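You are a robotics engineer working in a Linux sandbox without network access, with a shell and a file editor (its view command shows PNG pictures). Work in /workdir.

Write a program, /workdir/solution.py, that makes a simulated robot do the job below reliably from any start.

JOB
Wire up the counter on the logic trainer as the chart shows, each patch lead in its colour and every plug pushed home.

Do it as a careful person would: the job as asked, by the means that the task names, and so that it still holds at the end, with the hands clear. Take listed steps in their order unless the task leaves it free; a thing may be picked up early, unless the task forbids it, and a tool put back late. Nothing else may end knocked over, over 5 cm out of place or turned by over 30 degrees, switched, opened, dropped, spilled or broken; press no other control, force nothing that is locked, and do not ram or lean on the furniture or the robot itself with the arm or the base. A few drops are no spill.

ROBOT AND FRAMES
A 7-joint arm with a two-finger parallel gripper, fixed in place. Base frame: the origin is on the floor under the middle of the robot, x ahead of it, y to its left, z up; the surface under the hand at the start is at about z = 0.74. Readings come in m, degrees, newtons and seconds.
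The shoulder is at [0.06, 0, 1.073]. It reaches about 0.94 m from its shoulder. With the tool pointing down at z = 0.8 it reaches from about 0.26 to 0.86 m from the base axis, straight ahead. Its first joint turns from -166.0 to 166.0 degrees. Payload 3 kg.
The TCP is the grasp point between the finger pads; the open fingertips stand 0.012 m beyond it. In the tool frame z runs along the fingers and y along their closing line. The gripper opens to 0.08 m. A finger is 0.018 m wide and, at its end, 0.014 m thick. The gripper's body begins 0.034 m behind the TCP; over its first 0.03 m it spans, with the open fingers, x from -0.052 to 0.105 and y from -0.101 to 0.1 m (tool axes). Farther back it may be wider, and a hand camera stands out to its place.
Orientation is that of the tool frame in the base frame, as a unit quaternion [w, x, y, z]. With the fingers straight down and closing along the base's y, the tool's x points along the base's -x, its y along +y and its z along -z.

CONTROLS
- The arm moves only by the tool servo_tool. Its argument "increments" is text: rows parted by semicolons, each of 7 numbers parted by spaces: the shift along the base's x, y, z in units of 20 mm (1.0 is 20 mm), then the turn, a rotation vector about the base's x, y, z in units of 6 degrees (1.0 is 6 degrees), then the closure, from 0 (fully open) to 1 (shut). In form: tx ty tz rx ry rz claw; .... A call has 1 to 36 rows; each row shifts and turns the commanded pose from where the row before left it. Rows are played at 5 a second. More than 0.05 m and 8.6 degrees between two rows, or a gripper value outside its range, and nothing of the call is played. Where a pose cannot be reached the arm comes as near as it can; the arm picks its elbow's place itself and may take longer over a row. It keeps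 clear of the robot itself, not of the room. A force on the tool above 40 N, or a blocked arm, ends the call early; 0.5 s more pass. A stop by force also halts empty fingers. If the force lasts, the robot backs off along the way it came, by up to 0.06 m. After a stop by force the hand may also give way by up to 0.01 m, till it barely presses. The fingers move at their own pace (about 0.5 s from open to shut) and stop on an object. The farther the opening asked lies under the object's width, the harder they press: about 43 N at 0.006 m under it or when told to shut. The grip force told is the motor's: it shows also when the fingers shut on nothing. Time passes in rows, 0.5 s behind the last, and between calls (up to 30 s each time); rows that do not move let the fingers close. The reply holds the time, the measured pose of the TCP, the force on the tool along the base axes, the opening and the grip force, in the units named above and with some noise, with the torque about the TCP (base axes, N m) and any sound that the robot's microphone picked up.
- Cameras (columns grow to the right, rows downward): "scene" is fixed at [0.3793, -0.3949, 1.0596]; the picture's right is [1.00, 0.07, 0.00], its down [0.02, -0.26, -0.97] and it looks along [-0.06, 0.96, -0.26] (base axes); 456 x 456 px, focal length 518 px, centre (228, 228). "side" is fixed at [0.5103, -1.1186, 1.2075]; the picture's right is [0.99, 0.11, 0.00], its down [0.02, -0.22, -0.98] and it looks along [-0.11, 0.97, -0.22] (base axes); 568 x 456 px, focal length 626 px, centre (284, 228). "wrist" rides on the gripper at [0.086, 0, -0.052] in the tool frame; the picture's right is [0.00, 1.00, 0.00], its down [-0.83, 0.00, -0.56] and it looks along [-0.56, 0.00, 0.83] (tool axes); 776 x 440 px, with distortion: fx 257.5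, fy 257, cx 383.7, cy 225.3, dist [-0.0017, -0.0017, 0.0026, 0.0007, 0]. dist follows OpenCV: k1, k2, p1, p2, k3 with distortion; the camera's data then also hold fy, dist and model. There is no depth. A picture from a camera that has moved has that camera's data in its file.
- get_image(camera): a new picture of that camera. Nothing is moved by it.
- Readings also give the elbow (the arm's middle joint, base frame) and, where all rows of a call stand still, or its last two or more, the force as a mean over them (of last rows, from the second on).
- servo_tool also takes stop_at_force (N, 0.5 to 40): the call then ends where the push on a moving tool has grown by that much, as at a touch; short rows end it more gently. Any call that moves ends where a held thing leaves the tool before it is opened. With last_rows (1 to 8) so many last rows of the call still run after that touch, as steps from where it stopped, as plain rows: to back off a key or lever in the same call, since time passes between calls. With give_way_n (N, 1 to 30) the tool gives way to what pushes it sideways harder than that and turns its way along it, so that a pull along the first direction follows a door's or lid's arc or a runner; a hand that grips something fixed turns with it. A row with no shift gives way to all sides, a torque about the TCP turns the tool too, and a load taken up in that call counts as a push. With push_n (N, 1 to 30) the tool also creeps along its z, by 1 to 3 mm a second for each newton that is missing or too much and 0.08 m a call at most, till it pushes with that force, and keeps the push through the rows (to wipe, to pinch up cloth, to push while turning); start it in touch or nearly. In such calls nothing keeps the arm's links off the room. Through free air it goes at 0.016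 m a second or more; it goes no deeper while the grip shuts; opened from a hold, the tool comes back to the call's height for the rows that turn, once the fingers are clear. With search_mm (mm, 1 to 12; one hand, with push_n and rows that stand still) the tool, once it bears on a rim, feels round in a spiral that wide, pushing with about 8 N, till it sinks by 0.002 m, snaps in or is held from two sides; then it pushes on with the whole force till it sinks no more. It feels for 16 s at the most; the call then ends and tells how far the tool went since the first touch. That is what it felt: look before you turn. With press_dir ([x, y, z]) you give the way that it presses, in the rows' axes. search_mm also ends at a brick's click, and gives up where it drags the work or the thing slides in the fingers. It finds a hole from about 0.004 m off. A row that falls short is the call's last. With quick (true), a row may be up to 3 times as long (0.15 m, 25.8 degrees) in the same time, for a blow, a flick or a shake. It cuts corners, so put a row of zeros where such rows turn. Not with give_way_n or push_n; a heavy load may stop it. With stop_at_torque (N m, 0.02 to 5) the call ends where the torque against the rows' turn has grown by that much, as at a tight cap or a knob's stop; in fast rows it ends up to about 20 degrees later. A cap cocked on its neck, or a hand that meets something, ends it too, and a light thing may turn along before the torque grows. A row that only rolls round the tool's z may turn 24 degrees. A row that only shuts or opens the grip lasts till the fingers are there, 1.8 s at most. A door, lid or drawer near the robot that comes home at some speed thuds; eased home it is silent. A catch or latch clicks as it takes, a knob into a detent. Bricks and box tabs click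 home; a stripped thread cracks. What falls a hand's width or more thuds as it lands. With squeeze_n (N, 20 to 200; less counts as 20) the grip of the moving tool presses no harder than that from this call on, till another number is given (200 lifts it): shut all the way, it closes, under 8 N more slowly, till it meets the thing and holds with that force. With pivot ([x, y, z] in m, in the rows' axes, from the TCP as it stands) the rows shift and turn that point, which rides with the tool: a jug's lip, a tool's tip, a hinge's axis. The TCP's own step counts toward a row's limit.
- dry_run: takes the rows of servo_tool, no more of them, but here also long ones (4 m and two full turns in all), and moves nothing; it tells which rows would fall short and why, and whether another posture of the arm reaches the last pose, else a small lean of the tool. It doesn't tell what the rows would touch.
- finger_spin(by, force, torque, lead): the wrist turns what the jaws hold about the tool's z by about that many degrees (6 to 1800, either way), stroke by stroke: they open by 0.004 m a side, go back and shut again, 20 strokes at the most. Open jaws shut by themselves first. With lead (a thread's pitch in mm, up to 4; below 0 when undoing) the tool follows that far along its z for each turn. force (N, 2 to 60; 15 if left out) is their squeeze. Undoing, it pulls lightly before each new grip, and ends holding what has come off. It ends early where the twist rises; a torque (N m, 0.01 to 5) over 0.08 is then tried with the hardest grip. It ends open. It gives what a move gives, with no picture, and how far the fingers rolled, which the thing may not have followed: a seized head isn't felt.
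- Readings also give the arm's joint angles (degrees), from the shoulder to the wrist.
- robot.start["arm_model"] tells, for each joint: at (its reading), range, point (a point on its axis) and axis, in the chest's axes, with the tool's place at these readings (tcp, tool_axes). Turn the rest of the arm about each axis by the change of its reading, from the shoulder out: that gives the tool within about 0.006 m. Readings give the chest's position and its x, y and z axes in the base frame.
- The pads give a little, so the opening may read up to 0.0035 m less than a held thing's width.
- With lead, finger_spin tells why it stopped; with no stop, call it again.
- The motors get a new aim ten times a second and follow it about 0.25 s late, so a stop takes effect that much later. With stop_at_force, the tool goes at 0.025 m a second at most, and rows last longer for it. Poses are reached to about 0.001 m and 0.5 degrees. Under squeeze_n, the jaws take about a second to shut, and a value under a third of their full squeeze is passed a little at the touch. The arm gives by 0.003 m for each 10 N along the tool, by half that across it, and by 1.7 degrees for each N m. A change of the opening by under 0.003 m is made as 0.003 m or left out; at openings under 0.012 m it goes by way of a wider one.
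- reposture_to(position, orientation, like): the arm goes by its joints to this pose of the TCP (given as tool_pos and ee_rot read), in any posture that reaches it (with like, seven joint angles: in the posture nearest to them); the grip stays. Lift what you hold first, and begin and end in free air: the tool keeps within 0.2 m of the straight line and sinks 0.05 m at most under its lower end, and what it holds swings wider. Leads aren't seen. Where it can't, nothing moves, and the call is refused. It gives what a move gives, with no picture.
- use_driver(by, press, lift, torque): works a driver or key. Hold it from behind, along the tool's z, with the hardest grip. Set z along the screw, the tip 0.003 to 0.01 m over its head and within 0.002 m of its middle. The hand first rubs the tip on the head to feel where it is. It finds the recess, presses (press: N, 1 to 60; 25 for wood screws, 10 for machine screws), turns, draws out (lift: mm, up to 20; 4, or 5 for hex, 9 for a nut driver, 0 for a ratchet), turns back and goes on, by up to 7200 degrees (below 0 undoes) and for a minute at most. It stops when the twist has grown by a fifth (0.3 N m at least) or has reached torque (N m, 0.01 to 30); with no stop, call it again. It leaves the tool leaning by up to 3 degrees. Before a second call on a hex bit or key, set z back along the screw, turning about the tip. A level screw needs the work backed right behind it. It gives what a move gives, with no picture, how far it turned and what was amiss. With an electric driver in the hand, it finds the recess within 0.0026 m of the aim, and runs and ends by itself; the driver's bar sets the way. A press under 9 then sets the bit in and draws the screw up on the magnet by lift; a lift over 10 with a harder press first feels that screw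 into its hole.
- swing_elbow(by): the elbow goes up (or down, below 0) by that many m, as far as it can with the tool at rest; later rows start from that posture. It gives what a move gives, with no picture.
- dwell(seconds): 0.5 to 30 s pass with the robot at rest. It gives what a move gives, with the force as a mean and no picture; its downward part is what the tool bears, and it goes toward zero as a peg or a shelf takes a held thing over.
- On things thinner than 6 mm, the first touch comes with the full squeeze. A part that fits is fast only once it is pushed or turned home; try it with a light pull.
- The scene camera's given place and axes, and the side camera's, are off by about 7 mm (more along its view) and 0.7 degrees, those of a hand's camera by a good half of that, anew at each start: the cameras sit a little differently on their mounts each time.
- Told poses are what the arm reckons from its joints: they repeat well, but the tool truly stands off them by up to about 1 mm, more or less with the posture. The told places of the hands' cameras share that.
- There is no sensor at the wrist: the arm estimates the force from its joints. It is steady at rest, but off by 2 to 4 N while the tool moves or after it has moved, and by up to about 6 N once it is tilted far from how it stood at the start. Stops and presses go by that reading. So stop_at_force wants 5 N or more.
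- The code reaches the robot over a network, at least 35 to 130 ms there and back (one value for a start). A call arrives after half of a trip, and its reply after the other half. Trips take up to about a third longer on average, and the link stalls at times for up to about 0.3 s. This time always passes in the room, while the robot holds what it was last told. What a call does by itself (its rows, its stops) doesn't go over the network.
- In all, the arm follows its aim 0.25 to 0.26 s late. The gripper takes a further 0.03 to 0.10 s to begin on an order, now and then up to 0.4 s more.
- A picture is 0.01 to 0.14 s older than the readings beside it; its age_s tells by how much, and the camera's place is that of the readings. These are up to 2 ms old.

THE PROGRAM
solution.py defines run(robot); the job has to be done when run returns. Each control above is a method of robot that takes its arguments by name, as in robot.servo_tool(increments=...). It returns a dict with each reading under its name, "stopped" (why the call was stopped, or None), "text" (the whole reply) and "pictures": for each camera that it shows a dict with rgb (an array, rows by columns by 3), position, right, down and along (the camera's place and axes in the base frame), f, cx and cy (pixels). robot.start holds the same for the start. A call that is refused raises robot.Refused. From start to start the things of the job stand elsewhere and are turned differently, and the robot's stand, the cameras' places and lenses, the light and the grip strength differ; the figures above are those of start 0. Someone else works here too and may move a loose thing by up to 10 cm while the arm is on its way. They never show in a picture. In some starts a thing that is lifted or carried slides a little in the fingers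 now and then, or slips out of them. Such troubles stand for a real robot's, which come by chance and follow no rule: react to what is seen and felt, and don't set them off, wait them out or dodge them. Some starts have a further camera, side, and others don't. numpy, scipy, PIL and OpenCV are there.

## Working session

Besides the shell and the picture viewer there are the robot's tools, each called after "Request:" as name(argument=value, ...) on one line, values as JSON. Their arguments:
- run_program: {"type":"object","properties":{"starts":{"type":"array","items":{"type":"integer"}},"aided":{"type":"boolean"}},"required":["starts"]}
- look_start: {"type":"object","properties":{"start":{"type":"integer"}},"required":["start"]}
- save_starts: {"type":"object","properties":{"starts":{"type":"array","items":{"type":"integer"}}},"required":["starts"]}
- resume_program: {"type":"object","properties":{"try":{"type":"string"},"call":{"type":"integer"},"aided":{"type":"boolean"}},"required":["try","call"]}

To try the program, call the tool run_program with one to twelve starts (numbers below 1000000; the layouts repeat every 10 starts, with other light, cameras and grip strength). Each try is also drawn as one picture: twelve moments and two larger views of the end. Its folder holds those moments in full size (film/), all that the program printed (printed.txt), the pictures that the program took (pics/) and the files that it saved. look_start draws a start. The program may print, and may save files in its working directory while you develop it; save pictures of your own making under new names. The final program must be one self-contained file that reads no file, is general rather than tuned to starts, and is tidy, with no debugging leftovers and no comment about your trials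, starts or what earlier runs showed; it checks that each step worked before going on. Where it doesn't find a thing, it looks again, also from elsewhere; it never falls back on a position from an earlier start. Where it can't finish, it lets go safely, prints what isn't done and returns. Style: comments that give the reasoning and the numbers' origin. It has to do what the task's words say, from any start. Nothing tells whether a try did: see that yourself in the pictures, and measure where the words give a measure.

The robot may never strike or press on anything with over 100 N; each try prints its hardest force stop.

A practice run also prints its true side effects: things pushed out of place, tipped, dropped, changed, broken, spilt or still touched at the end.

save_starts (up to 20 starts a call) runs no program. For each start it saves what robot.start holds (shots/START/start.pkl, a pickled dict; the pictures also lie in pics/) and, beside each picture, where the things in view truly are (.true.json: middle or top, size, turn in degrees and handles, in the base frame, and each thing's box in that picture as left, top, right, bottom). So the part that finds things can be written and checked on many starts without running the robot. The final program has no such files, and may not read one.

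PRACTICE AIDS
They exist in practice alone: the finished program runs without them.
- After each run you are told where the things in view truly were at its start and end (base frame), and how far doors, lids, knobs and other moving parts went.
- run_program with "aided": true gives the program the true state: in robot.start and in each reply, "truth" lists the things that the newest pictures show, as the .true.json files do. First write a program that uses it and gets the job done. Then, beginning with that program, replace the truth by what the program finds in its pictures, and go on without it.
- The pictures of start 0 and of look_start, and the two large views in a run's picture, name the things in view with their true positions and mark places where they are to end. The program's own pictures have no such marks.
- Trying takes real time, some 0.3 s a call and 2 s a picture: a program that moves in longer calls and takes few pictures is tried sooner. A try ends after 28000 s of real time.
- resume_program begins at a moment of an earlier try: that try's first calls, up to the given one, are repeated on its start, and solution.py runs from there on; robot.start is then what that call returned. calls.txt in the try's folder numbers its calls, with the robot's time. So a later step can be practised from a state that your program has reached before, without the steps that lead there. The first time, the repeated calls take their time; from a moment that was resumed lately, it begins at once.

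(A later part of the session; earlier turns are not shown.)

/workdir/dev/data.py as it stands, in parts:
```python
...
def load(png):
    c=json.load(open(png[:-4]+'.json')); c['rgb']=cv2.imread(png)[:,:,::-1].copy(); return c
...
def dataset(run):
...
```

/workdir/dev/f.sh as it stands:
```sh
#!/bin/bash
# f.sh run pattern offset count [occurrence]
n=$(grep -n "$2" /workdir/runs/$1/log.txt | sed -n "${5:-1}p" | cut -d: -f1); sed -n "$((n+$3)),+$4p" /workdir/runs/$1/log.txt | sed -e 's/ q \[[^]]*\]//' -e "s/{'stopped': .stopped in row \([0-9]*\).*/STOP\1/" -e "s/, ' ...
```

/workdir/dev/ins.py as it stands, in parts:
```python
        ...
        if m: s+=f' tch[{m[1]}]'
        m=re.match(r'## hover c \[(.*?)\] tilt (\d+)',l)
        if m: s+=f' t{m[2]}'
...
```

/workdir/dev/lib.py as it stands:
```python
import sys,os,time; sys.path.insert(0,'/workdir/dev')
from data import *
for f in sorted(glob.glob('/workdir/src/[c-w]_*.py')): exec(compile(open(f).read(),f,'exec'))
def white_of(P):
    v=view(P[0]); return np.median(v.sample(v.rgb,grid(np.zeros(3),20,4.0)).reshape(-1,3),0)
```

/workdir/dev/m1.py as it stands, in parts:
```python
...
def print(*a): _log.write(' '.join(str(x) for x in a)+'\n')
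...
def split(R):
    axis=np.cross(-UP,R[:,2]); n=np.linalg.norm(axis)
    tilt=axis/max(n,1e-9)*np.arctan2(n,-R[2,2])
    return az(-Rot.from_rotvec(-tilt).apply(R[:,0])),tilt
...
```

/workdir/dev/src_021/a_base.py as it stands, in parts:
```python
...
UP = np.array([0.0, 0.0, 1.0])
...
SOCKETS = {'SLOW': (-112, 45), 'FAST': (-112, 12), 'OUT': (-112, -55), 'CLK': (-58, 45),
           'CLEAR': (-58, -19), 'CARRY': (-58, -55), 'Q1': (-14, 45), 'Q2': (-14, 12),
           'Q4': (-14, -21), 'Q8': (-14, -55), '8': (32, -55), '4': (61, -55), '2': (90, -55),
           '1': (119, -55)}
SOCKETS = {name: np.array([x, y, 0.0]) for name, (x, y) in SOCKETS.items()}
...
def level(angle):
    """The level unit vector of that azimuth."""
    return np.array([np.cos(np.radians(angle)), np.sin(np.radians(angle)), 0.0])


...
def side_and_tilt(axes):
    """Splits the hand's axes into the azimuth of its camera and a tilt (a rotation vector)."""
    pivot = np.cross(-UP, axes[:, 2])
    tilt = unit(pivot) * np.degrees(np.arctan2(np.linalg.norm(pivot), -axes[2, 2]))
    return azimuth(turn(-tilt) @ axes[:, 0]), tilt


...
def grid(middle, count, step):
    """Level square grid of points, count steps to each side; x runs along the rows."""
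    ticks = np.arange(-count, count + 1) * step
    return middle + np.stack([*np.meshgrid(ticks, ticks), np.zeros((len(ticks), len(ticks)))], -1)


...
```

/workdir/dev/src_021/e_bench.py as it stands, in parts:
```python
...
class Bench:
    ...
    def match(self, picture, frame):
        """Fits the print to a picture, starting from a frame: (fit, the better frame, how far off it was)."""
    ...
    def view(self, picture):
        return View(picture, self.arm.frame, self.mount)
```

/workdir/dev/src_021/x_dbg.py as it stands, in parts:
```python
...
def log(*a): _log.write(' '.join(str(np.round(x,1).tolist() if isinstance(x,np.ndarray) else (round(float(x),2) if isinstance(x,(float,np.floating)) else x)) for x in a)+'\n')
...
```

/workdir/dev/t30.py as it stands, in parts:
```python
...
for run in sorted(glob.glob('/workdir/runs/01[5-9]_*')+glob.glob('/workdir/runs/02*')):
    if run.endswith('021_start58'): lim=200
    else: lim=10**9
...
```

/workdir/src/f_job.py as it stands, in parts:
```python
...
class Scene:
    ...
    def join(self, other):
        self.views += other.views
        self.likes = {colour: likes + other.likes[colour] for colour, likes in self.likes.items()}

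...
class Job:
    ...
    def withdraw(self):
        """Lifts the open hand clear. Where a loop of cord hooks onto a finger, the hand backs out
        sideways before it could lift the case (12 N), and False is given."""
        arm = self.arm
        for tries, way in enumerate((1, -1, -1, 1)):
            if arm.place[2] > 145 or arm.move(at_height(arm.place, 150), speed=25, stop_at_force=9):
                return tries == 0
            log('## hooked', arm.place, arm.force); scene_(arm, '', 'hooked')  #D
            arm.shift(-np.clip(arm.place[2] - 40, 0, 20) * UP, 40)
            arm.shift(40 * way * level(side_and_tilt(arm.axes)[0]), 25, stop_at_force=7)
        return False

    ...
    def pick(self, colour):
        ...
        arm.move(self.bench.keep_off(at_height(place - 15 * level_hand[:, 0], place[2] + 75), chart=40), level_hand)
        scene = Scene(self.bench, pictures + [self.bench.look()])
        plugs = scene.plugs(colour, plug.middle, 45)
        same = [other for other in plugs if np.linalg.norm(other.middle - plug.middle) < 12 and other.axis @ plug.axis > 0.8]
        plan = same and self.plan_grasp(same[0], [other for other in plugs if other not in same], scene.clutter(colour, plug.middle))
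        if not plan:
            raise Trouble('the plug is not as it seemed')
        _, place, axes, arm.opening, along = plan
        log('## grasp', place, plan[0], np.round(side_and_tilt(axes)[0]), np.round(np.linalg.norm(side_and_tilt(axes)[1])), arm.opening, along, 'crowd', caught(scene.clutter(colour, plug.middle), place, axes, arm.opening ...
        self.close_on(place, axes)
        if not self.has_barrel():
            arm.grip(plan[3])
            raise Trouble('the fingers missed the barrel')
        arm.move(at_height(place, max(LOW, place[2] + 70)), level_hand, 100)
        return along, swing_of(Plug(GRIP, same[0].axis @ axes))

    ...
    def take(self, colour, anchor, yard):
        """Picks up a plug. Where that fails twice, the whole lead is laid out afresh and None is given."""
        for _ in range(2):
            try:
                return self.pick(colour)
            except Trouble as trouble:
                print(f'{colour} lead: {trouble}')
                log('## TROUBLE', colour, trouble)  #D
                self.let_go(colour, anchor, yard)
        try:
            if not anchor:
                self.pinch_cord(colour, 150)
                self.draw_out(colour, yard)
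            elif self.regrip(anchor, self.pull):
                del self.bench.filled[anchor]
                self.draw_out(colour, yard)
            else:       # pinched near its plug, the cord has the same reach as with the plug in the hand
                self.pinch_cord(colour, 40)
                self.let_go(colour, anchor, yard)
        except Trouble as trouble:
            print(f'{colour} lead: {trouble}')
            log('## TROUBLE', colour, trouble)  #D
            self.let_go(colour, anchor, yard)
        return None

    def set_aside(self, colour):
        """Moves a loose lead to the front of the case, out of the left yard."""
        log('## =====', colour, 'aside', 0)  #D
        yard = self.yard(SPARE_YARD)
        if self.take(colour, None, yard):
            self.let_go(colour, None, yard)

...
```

View /workdir/view/out.png

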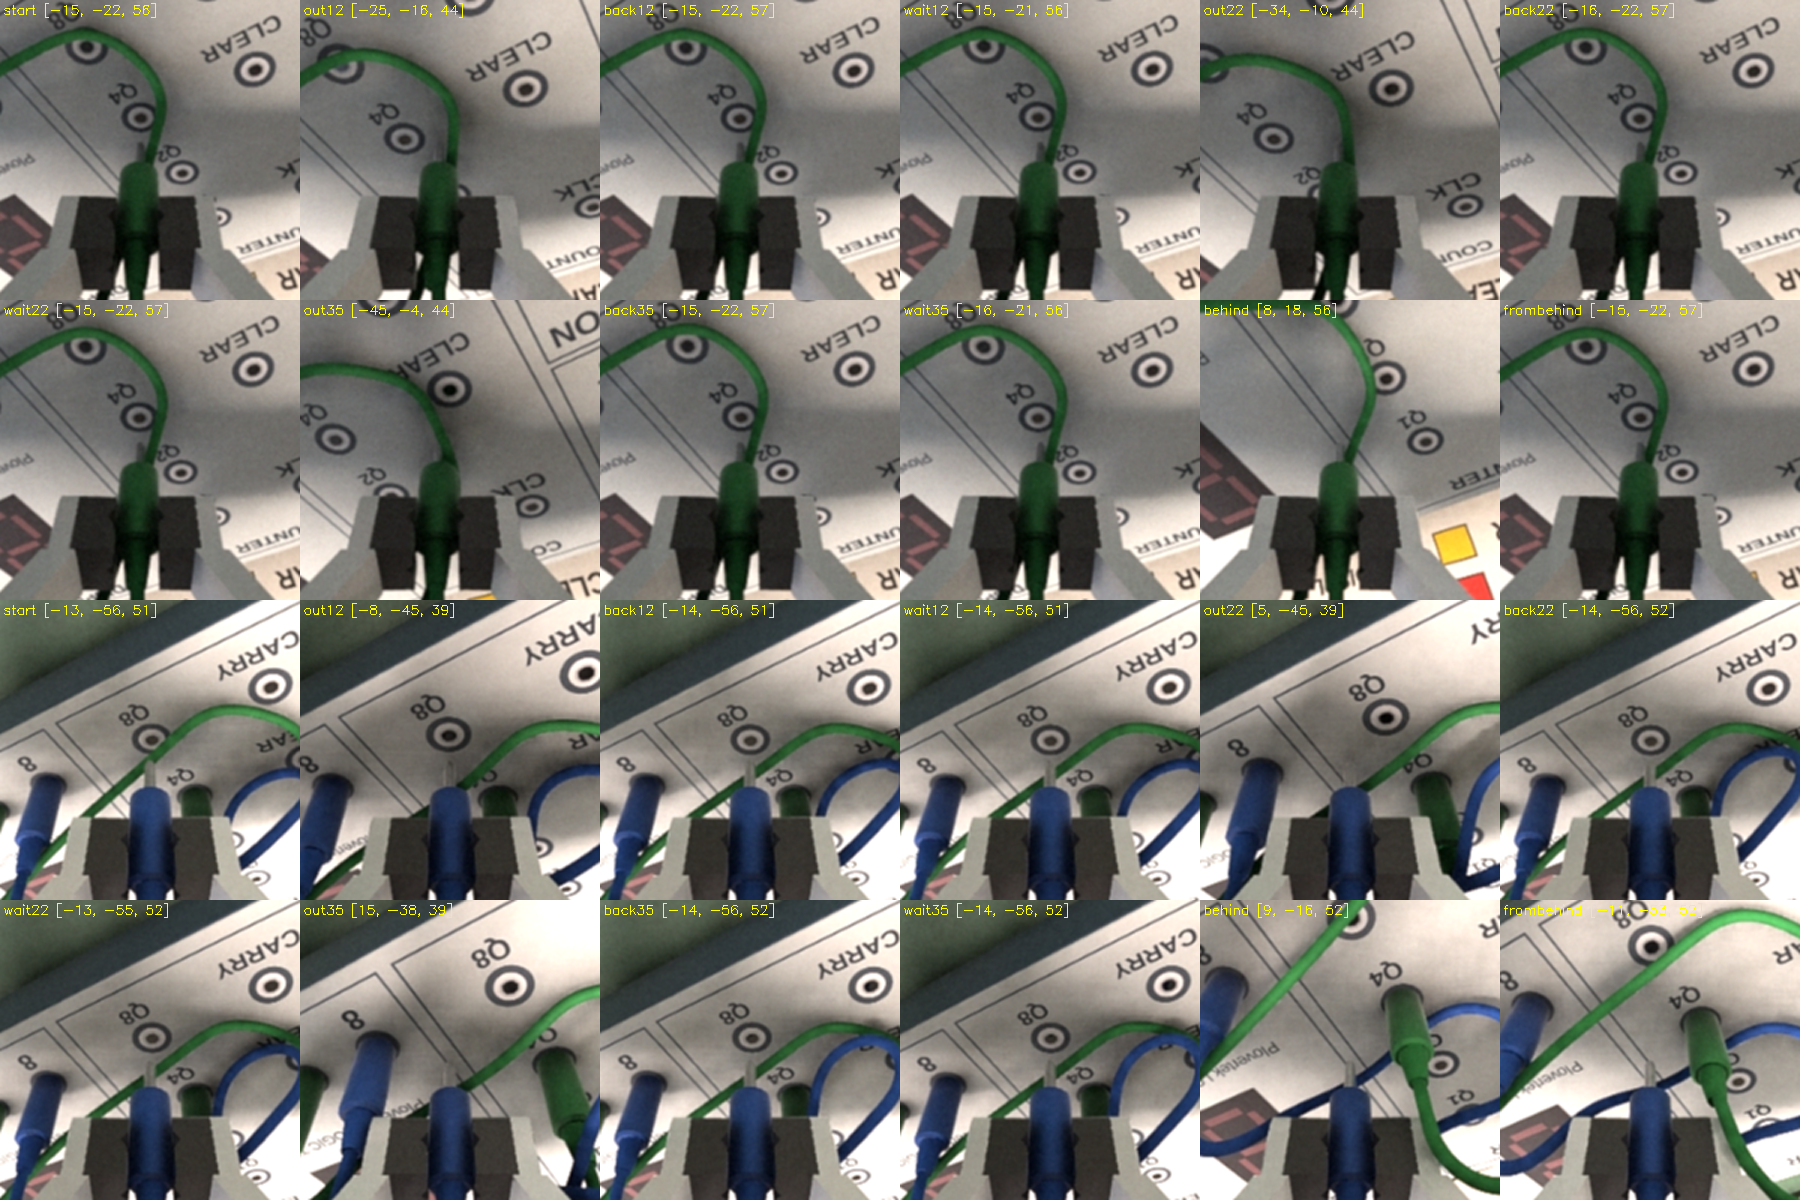

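```bash
cd /workdir/dev; cat > t31.py <<'E'
from lib import *
import collections
D=pickle.load(open('t30.pkl','rb'))
pts=grid(np.zeros(3),60,0.33); R=np.linalg.norm(pts,axis=2)
rows=[]; tot=collections.Counter(); hit=collections.Counter()
for i,d in enumerate(D):
    if d['tag'][1]!='hover': continue
    # hidden by the held plug: points whose ray passes near the tool's axis
    P=pts+SOCKETS[d['socket']]+1.7*UP
    m=np.max([d['likes'][c].astype(np.float32) for c in ('red','yellow','green','blue')],0)
    near=R[m>0.5].min() if (m>0.5).any() else 99
    tot[d['socket']]+=1
    if near<11: hit[d['socket']]+=1; rows.append((near,i))
print(tot,hit)
tiles=[]
for near,i in sorted(rows)[:30]:
    for j in (0,2):
        d=D[min(i+j,len(D)-1)]
        im=cv2.resize(np.clip(d['rgb'][::-1,:,::-1]*1.5,0,255).astype(np.uint8),(180,180),interpolation=cv2.INTER_CUBIC)
        cv2.putText(im,f"{d['run'][1:3]}/{d['run'][-2:]} {d['socket']} {d['tag'][0][:3]} {near:.1f}" if j==0 else d['tag'][1],(2,12),0,.42,(0,255,255),1); tiles.append(im)
while len(tiles)%10: tiles.append(tiles[0]*0)
cv2.imwrite('/workdir/view/out.png',np.vstack([np.hstack(tiles[i:i+10]) for i in range(0,len(tiles),10)]))
E
python3 t31.py
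```

```text
Counter({'CLK': 49, '8': 39, 'Q4': 37, 'Q1': 32, '2': 31, 'Q2': 31, '4': 30, '1': 30, 'SLOW': 30, 'OUT': 29, 'CLEAR': 25, 'Q8': 23}) Counter({'Q2': 20, 'Q4': 12, 'CLK': 9, 'Q1': 8, 'CLEAR': 7, '8': 5, 'Q8': 4, '2': 1})
```

View /workdir/view/out.png

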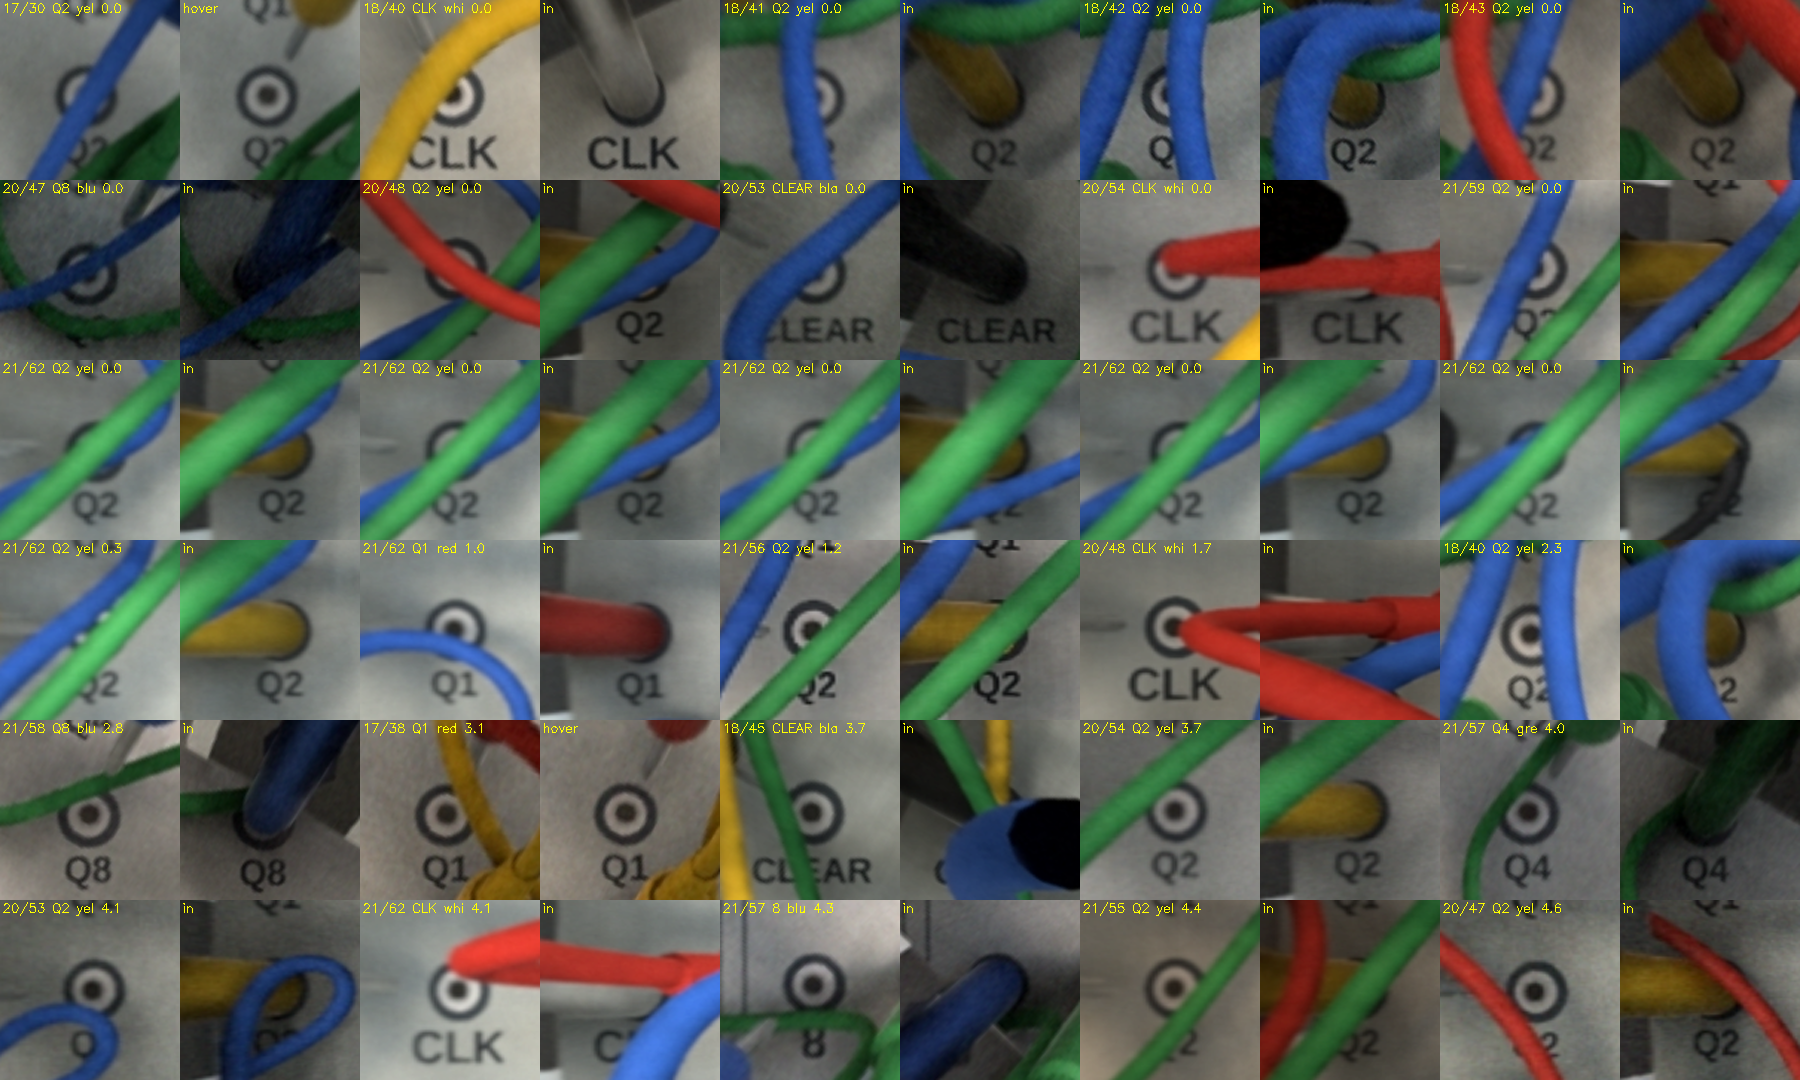

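```bash
cd /workdir/dev; cat > t32.py <<'E'
from lib import *
sock=sys.argv[1]; rows=[]
for run in sorted(glob.glob('/workdir/runs/01[6-9]_*')+glob.glob('/workdir/runs/02[01]_*')+glob.glob('/workdir/runs/02[4-9]_*')+glob.glob('/workdir/runs/03*')):
    try: P=dataset(run)
    except Exception as e: continue
    L=open(run+'/log.txt').read().split('\n')
    side=None; n=0; cur=None
    for l in L:
        m=re.match(r'\s+(\d+) (serv|repo)',l)
        if m: n=int(m.group(1))
        if l.startswith('## ====='): cur=l.split()[3]
        if l.startswith('## grasp'): side=float(l.split(']')[1].split()[1]); g=l.split(']')[0][9:]
        if l.startswith('## hover') and cur==sock and not (run.endswith('021_start58') and n>200):
            p=[p for p in P if p['n']==n+1]
            if p: rows.append((side,run,p[0],g))
tiles=[]
for side,run,p,g in sorted(rows,key=lambda r:r[0])[-45:]:
    v=view(p); im=np.clip(v.rgb[60:420,384-180:384+180,::-1]*1.4,0,255).astype(np.uint8); im=cv2.resize(im,(210,210),interpolation=cv2.INTER_AREA)
    cv2.putText(im,f"{run[-10:-8]}/{run[-2:]} pick {side:.0f} at {side_and_tilt(p['axes'])[0]:.0f}",(2,12),0,.42,(0,255,255),1); tiles.append(im)
while len(tiles)%9: tiles.append(tiles[0]*0)
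cv2.imwrite('/workdir/view/out.png',np.vstack([np.hstack(tiles[i:i+9]) for i in range(0,len(tiles),9)]))
E
python3 t32.py Q4; cd ..; for r in runs/01[7-9]_* runs/02[01]_*; do awk -v r=$r '/^## =====/{cur=$3" "$4} /^## upright c/{for(i=1;i<=NF;i++) if($i=="tilt") u=$(i+1)} /^## upright not/{u=-99} /^## hover c/{for(i=1;i<=NF;i++) if($i=="tilt") h=$(i+1); if(u>-99 && (h-u>3||u-h>3)) print r,cur,u,h}' $r/log.txt; done
```

```text
runs/017_start36 blue 8 1 21
runs/017_start39 blue 8 77 72
runs/018_start40 red 1 1 5
runs/018_start43 white SLOW 0 4
runs/018_start45 yellow 2 0 4
runs/020_start47 black OUT 0 4
runs/021_start56 green Q4 1 5
runs/021_start56 yellow 2 0 19
runs/021_start59 blue 8 76 72
runs/021_start62 yellow 2 1 23
runs/021_start62 yellow 2 85 73
```

View /workdir/view/out.png

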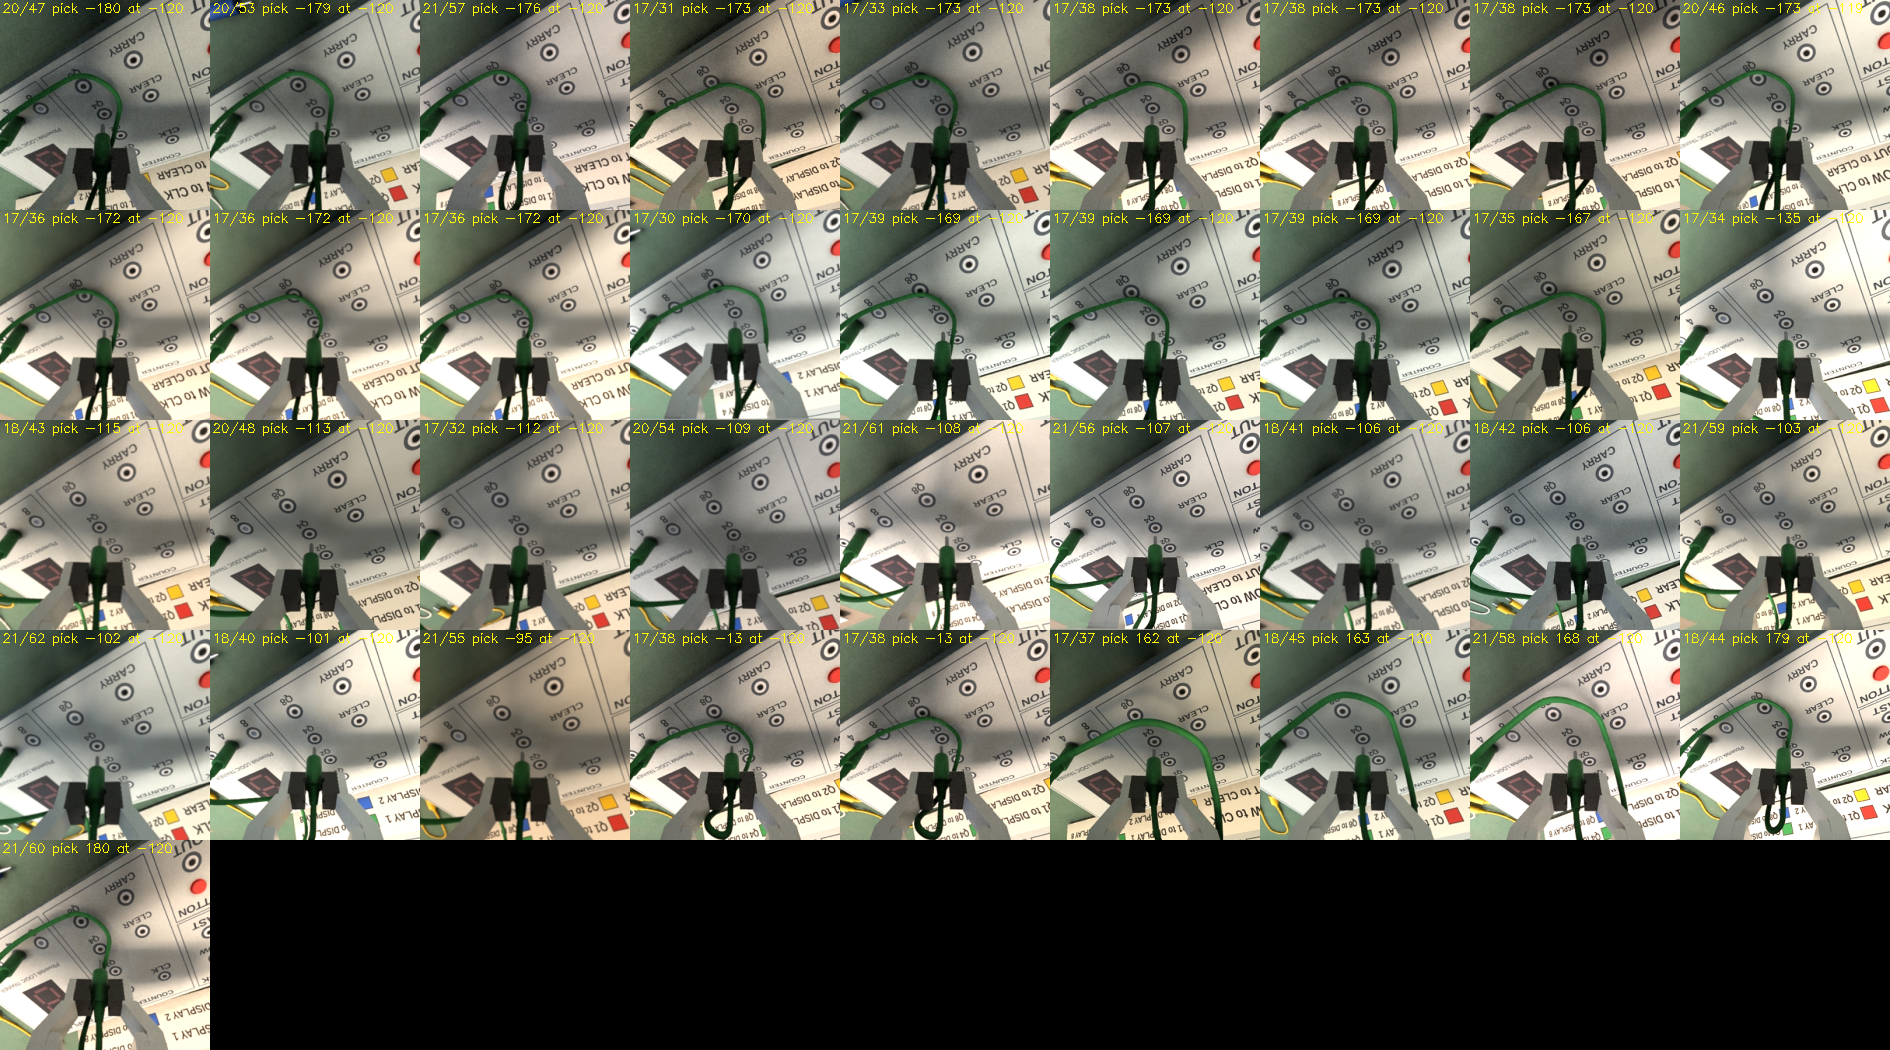

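```bash
cd /workdir/dev; cat > t33.py <<'E'
import re,glob,sys
sock=sys.argv[1]
for run in sorted(glob.glob('/workdir/runs/018_*')+glob.glob('/workdir/runs/02[01]_*')+glob.glob('/workdir/runs/02[4-9]_*')+glob.glob('/workdir/runs/03*')):
    L=open(run+'/log.txt').read().split('\n'); cur=None; seq=[]; last=None; out=[]
    for l in L:
        m=re.match(r'\s+(\d+) (serv|repo) \S+ \[(.*?)\] (\S+) .* q \[(.*?)\]',l)
        if m: last=(int(m.group(4)),int(m.group(5).split(',')[6]))
        if l.startswith('## ====='):
            if cur==sock: break
            cur=l.split()[3]
            if cur!=sock: out=[]
            else: out.append('||')
        if l.startswith('## table'): out.append('pick%s'%(last,)+' '+l.split('|')[-1].replace(' ','')[:0])
        if l.startswith('## laid'): out.append('laid%s %s'%(last,re.sub(r'\s','',l.split('|')[-1])))
        if l.startswith('## before'): out.append('lane%s'%(last,))
        if l.startswith('## hover'): out.append('hov%s'%(last,))
        if l.startswith('## up ') and cur!=sock: out.append(re.sub(r'\s','',l.split('|')[-1]))
    print(run[-2:],' '.join(out)[:260].replace(', ',','))
E
python3 t33.py Q4
```

```text
40 pick(21,-76)  laid(0,-75) [([-163,-156,-25],-179,18),([41,-146,140],0,0)] lane(90,-179) hov(45,-134) [([-63,-185,-25],-109,18),([61,-56,11],0,90)] || pick(-102,40)  lane(89,-173) hov(-120,66)
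41 pick(1,-43)  laid(0,-56) [([-164,-158,-26],-175,18),([39,-145,139],-1,0)] lane(90,-150) hov(45,-108) [([-63,-169,-26],-112,18),([61,-54,11],35,89)] || pick(-107,53)  lane(90,-142) hov(-120,70)
42 pick(16,-73)  laid(1,-72) [([-161,-156,-25],-175,18),([42,-141,141],1,0)] lane(90,-168) hov(45,-121) [([-66,-172,-25],-112,18),([61,-55,12],37,89)] || pick(-107,48)  lane(90,-164) hov(-120,67)
43 pick(28,-73)  laid(0,-68) [([-164,-154,-24],-176,18),([40,-144,143],0,0)] lane(90,-162) hov(45,-116) [([-72,-163,-24],-120,18),([61,-55,12],0,90)] || pick(-115,53)  lane(90,-158) hov(-120,65)
44 pick(-22,-29)  laid(-2,-60) [([41,-148,143],-2,0),([-161,-131,-24],174,18)] lane(90,-166) hov(45,-125) [([61,-55,12],0,90),([-57,-173,-24],-171,18)] || pick(179,119)  lane(90,-161) hov(-120,61)
45 pick(-27,-12)  laid(0,-56) [([41,-146,143],0,-1),([-171,-134,-21],177,15)] lane(90,-151) hov(45,-107) [([60,-56,11],0,90),([-96,-128,-25],173,18)] || pick(166,-202)  lane(90,-152) hov(-120,65)
46 pick(19,-69)  laid(0,-69) [([39,-146,142],0,0),([-163,-140,-25],175,18)] lane(90,-166) hov(45,-115) [([62,-56,11],53,89),([-54,-181,-27],-169,6)] || pick(-173,105)  lane(90,-156) hov(-119,61)
47 pick(22,-75)  laid(0,-75) [([40,-146,142],0,0),([-161,-137,-25],175,18)] lane(90,-174) hov(45,-128) [([61,-55,11],56,89),([-38,-176,-25],-169,18)] || pick(-179,105)  lane(90,-174) hov(-120,53)
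48 pick(35,-79)  laid(0,-60) [([-163,-154,-25],-175,18),([39,-145,140],-1,0)] lane(90,-157) hov(45,-114) [([-84,-171,-25],-122,18),([62,-55,11],0,90)] || pick(-113,62)  lane(90,-154) hov(-120,75)
49 
53 pick(29,-70)  laid(0,-67) [([39,-145,142],0,0),([-164,-137,-25],177,18)] lane(90,-161) hov(45,-117) [([61,-55,11],56,89),([-52,-174,-25],-170,18)] || pick(-179,113)  lane(90,-160) hov(-120,59)
54 pick(-27,-17)  laid(-2,-61) [([-163,-150,-24],-179,18),([39,-148,143],-2,0)] lane(90,-158) hov(45,-113) [([-81,-183,-24],-118,18),([62,-54,12],0,90)] || pick(-110,59)  lane(90,-155) hov(-120,64)
55 pick(-32,-13)  laid(0,-56) [([-161,-154,-25],-178,18),([39,-145,143],0,0)] lane(90,-151) hov(45,-107) [([-55,-194,-25],-105,18),([62,-56,11],0,90)] || pick(-97,48)  lane(90,-145) hov(-120,74)
56 pick(19,-72)  laid(0,-68) [([-162,-156,-26],-177,18),([40,-147,142],0,0)] lane(90,-163) hov(45,-119) [([-76,-186,-26],-116,18),([62,-55,10],56,89)] || pick(-108,47)  lane(90,-157) hov(-120,62)
57 pick(23,-75)  laid(0,-76) [([39,-144,144],0,0),([-166,-137,-24],177,18)] lane(90,-172) hov(45,-125) [([60,-56,12],33,89),([-104,-171,-24],-167,18)] || pick(-175,112)  lane(89,-172) hov(-120,58)
58 pick(36,-80)  laid(0,-60) [([39,-145,141],0,0),([-162,-140,-24],175,18)] lane(90,-157) hov(45,-113) [([60,-54,12],36,89),([-86,-146,-24],177,18)] || pick(168,-200)  lane(90,-152) hov(-120,77)
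59 pick(27,-83)  laid(0,-69) [([-161,-155,-25],-176,18),([41,-146,142],0,0)] lane(90,-169) hov(45,-123) [([-63,-171,-25],-111,18),([61,-55,11],34,89)] || pick(-104,42)  lane(90,-163) hov(-120,66)
60 pick(22,-76)  laid(0,-76) [([38,-145,141],0,0),([-162,-132,-25],173,18)] lane(89,-179) hov(45,-134) [([60,-55,11],37,89),([-60,-175,-25],-170,18)] || pick(180,112)  lane(90,-179) hov(-120,44)
61 pick(-1,-42)  laid(0,-57) [([-162,-156,-25],-176,18),([40,-145,143],0,0)] lane(90,-152) hov(45,-110) [([-80,-182,-25],-117,18),([61,-55,11],48,89)] || pick(-109,55)  lane(90,-145) hov(-120,74)
62 pick(17,-74)  laid(0,-70) [([-160,-154,-26],-176,18),([40,-144,142],0,0)] lane(89,-167) hov(45,-122) [([-66,-181,-26],-110,18),([61,-55,10],0,90)] || pick(-104,48)  lane(90,-162) hov(-120,73)
```

```bash
cd /workdir/dev; cat > t34.py <<'E'
from lib import *
import collections
R=collections.defaultdict(list)
runs=sorted(glob.glob('/workdir/runs/018_*')+glob.glob('/workdir/runs/02[01]_*')+glob.glob('/workdir/runs/02[4-9]_*')+glob.glob('/workdir/runs/03*'))
for run in runs:
    L=open(run+'/log.txt').read().split('\n'); cur=None; n=0; rec={}
    for l in L:
        m=re.match(r'\s+(\d+) (serv|repo)',l)
        if m: n=int(m.group(1))
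        if run.endswith('021_start58') and n>200: break
        if l.startswith('## ====='):
            _,_,c,s,k=l.split(); key=c+('_aside' if s=='aside' else ''); r=rec.setdefault(key,dict(run=run,tr=[],hand=None,second=None,hov=None,pl=None,laid=None)); k=int(k); r['first']=r.get('first',s); isfirst=(s==r['first'])
        if l.startswith('   plugs') and rec and l.split()[1]==c:
            pl=eval(l.split(None,2)[2]); 
            if len([p for p in pl if p[0]>.6])>=2 and isfirst: r['pl']=pl
            if not isfirst and r['second'] is None and pl: r['second']=(pl[0][1][:2],pl[0][2],pl[0][0])
        if l.startswith('## grasp') and isfirst and r['hand'] is None and r['pl']:
            g=np.array(eval(l[9:l.index(']')+1])); pl=sorted(r['pl'][:2],key=lambda p:np.linalg.norm(g-np.array(p[1])+10*level(p[2])))
            r['hand']='L' if np.cross(level(pl[0][2]),np.array(pl[1][1])-pl[0][1])[2]<0 else 'R'; r['gap']=round(np.linalg.norm(np.array(pl[1][1])-pl[0][1]))
        if l.startswith('## hover') and not isfirst and r['hov'] is None: r['hov']=n+1
        if l.startswith('## TROUBLE') or l.startswith('## hooked'): r['tr'].append(' '.join(l.split()[-3:]) if 'TROU' in l else 'hook')
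    for k,r in rec.items(): R[k].append(r)
pickle.dump(dict(R),open('t34.pkl','wb'))
for k in sys.argv[1:]:
    print('==',k)
    for r in sorted(R[k],key=lambda r:str(r['hand'])): print(r['run'][-2:],r['hand'],r.get('gap'),r['second'],r['tr'][:2] or '')
E
python3 t34.py green blue red yellow white black | sed 's/, /,/g' | paste - - | column -t -s $'\t' | cut -c1-200
```

```text
bash: column: command not found
```

```bash
cd /workdir/dev; python3 t34.py green blue red yellow white black | sed 's/, /,/g' | tr '\n' ';' | sed 's/;== /\n== /g' | cut -c1-1400
```

```text
== green;40 L 35 ([-64,-186],-102,0.77) ;41 L 34 ([-64,-170],-106,0.67) ;42 L 36 ([-66,-173],-107,0.73) ;43 L 35 ([-72,-163],-115,0.72) ;48 L 36 ([-85,-172],-113,0.89) ;54 L 35 ([-81,-185],-110,0.84) ;55 L 35 ([-55,-194],-97,0.85) ;56 L 36 ([-77,-185],-108,0.89) ;59 L 36 ([-63,-172],-104,0.9) ;61 L 36 ([-80,-182],-109,0.88) ;62 L 36 ([-66,-181],-104,0.88) ;44 R 36 ([-57,-173],179,0.85) ['not go home','between the fingers'];45 R 36 ([-96,-126],166,0.7) ;46 R 36 ([-55,-180],-173,0.97) ;47 R 36 ([-39,-176],-179,0.91) ;53 R 34 ([-52,-175],-179,0.91) ;57 R 36 ([-103,-170],-174,0.9) ;58 R 36 ([-86,-145],168,0.94) ;60 R 36 ([-61,-175],180,0.9) 
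== blue;40 L 36 ([-87,-166],-103,0.97) ;41 L 36 ([-82,-186],-92,0.97) ;42 L 36 ([-90,-175],-92,0.94) ;44 L 36 ([-49,-193],-92,0.99) ;46 L 36 ([-75,-202],-91,0.98) ;47 L 36 ([-107,-178],174,0.99) ;48 L 36 ([-72,-191],-87,0.99) ;53 L 37 ([28,-61],74,0.5) ['plug is found','plug is found'];56 L 36 ([-78,-199],-92,0.99) ;57 L 38 ([46,-253],-76,0.37) ['plug is found','plug is found'];58 L 36 ([-102,-185],-130,0.97) ;59 L 36 ([-96,-179],-100,0.98) ;60 L 36 ([-99,-175],-102,0.97) ;62 L 36 ([-95,-187],-100,0.98) ;43 R 171 ([-86,-171],-89,0.95) ['near to something','near to something'];45 R 36 ([27,-108],48,0.96) ['not go home'];54 R 36 ([-35,-176],171,0.97) ;55 R 36 ([-30,-131],-116,0.95) ;61 R 36 ([-81,-175],177,0.98) 
== red;40 L 36 ([-189,21],-136,0.98) ;42 L 36 ([-181,28],-135,0.96) ;44 L 36 ([-192,14],-134,0.99) ;45 L 28 ([-189,14],-130,0.95) ;46 L 35 ([-192,16],-133,0.98) ['not go home'];47 L 35 ([-213,-52],-131,0.99) ;53 L 36 ([-164,-49],-113,0.95) ['near to something','near to something'];54 L 36 ([-210,-24],-129,0.97) ;56 L 36 ([-205,-25],-127,0.98) ;57 L 36 ([-216,-52],-133,0.99) ;59 L 227 ([-191,-18],-127,0.98) ['near to something','near to something'];60 L 36 ([-202,-25],-129,0.96) ;62 L 36 ([-213,-34],-132,0.98) ;41 R 35 ([-161,17],110,0.7) ['not go home','near to something'];43 R 36 ([-129,97],121,0.43) ['plug is found','plug is found'];48 R 36 ([-219,-36],165,0.97) ['as it seemed','as it seemed'];55 R 62 ([-222,7],166,0.95) ;61 R 35 ([-232,25],161,0.96) 
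== yellow;40 L 35 ([-185,7],-143,0.63) ['as it seemed'];44 L 35 ([-195,34],-150,0.74) ;45 L 36 ([-186,15],-145,0.63) ['not go home'];46 L 35 ([-215,-38],-139,0.9) ;47 L 50 ([-220,-44],-139,0.88) ;53 L 36 ([-202,-80],-169,0.89) ;54 L 36 ([-205,-31],-117,0.84) ;55 L 35 ([-179,-34],-120,0.73) ;56 L 35 ([-191,-36],-128,0.88) ['not go home','near to something'];59 L 36 ([-195,-9],-134,0.86) ;60 L 35 ([-207,-47],-133,0.85) ['hook','hook'];61 L 36 ([-188,-46],-124,0.85) ;62 L 36 ([-179,-11],-170,0.75) ['not go home','missed the barrel'];41 R 36 ([-234,11],162,0.57) ;42 R 36 ([-233,40],148,0.67) ;43 R 35 ([-150,28],-54,0.64) ['as it seemed','as it seemed'];48 R 35 ([-230,-12],172,0.81) ;57 R 47 ([-225,-25],167,0.83) 
== white;41 L 37 ([-203,17],-122,0.96) ['between the fingers'];43 L 36 ([-203,12],-123,0.94) ;44 L 36 ([-199,27],-129,0.86) ;47 L 36 ([-227,-52],-118,0.98) ;53 L 43 ([-241,-42],-126,0.96) ;54 L 36 ([-239,-31],-126,0.95) ;56 L 36 ([-237,-68],-122,0.99) ;57 L 37 ([-214,-31],-114,0.96) ;59 L 36 ([-188,-10],-104,0.98) ['as it seemed'];61 L 32 ([-179,-8],-98,0.97) ;40 R 36 ([-275,8],167,0.89) ;42 R 36 ([-278,7],173,0.88) ;45 R 188 ([-198,130],59,0.53) ['as it seemed','as it seemed'];46 R 36 ([-233,-42],176,0.92) ;48 R 37 ([-260,-33],177,0.92) ;55 R 17 ([-208,0],-112,0.95) ['under the fingers','under the fingers'];60 R 37 ([-235,-23],162,0.86) ;62 R 37 ([-264,-35],-178,0.9) 
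== black;60 L 199 ([-233,-28],178,0.73) ;40 None None ([-234,-61],178,0.84) ['as it seemed'];42 None None ([-251,-34],150,0.81) ;43 None None ([-216,-27],-145,0.74) ;44 None None ([-260,-56],161,0.89) ['between the fingers','under the fingers'];45 None None ([-174,46],151,0.8) ['under the fingers','not go home'];46 None None ([-241,-45],-128,0.8) ;47 None None ([-262,-64],168,0.79) ;48 None None ([-239,-14],-151,0.84) ;53 None None ([-227,-25],-159,0.73) ;55 None None ([-217,-37],-129,0.81) ;57 None None ([-257,-54],165,0.85) ;59 None None ([-254,-40],-138,0.83) ;61 None None ([-222,-8],-151,0.81) ;41 R 261 ([-229,8],-155,0.69) ['near to something','near to something'];54 R 193 ([-233,-37],163,0.82) ;56 R 133 ([-212,-4],-163,0.84) ['meet the wall'];62 R 185 ([-217,-7],41,0.4) ['near to something','near to something'];
```

```bash
cd /workdir/dev; cat > t35.py <<'E'
from lib import *
R=pickle.load(open('t34.pkl','rb')); G={r['run']:r['hand'] for r in R['green']}
tiles=[]; cols=10
for k in sys.argv[1:]:
    for r in sorted(R[k],key=lambda r:(str(r['hand']),G.get(r['run']) or '',r['second'][1] if r['second'] else 0)):
        if not r['hov']: continue
        p=[p for p in dataset(r['run']) if p['n']==r['hov']][0]
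        v=view(p); im=np.clip(v.rgb[80:440,384-180:384+180,::-1]*1.4,0,255).astype(np.uint8); im=cv2.resize(im,(190,190),interpolation=cv2.INTER_AREA)
        cv2.putText(im,f"{r['run'][-2:]} {k} {r['hand']} g{G[r['run']]} {r['second'][1]}",(2,12),0,.42,(0,255,255),1); tiles.append(im)
    while len(tiles)%cols: tiles.append(tiles[0]*0)
cv2.imwrite('/workdir/view/out.png',np.vstack([np.hstack(tiles[i:i+cols]) for i in range(0,len(tiles),cols)]))
E
python3 t35.py blue white black; cd ..; dev/f.sh 021_start57 '## ===== blue 8 0' 0 200 | grep -E 'plugs|grasp|flat|seen|swing|stopped|STOP|##' | head -22
```

```text
## ===== blue 8 0
   plugs blue [(0.96, [68, -157, -28], -163, 1), (0.94, [56, -122, -27], -167, -1), (0.52, [66, -164, -12], 155, 65)]
   plugs blue [(1.01, [68, -158, -28], -162, 0), (1.0, [55, -122, -27], -167, -1), (0.42, [62, -159, -12], -141, 68)]
## grasp [77.3, -155.0, -20.5] 4.59 -142.0 0.0 25 -10 crowd 0
## table not seen
## hang not seen
## laid not seen
   seen 0.86 prior 89.57 beta 89.57 c [11.2, 0.0, 9.6] lane [100.0, -85.0, 0.0]
## before not seen
  145 [99.1, -92.3, 14.7] 90 0 F [-0.1, -1.7, 0.1] w 10.8 {'stop_at_force': 8} STOP14
   flat True [1.1, 0.1, 17.8] side 90
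## upright not seen
   swing -0.73
## hover not seen
  151 [24.8, -61.2, 43.2] 45 0 F [0.8, -3.1, 7.3] w 10.8 {'stop_at_force': 7} STOP14
  155 [30.4, -56.2, 39.2] 45 0 F [-0.3, -0.7, 2.1] w 10.8 {'stop_at_force': 7} STOP13
## in snap not seen
## up not seen
## ===== blue Q8 1
   plugs blue [(0.37, [46, -253, -25], -76, 19)]
   plugs blue []
   plugs red [(0.92, [-307, 46, -27], -108, -7), (0.92, [-340, 59, -26], -106, -7)]
```

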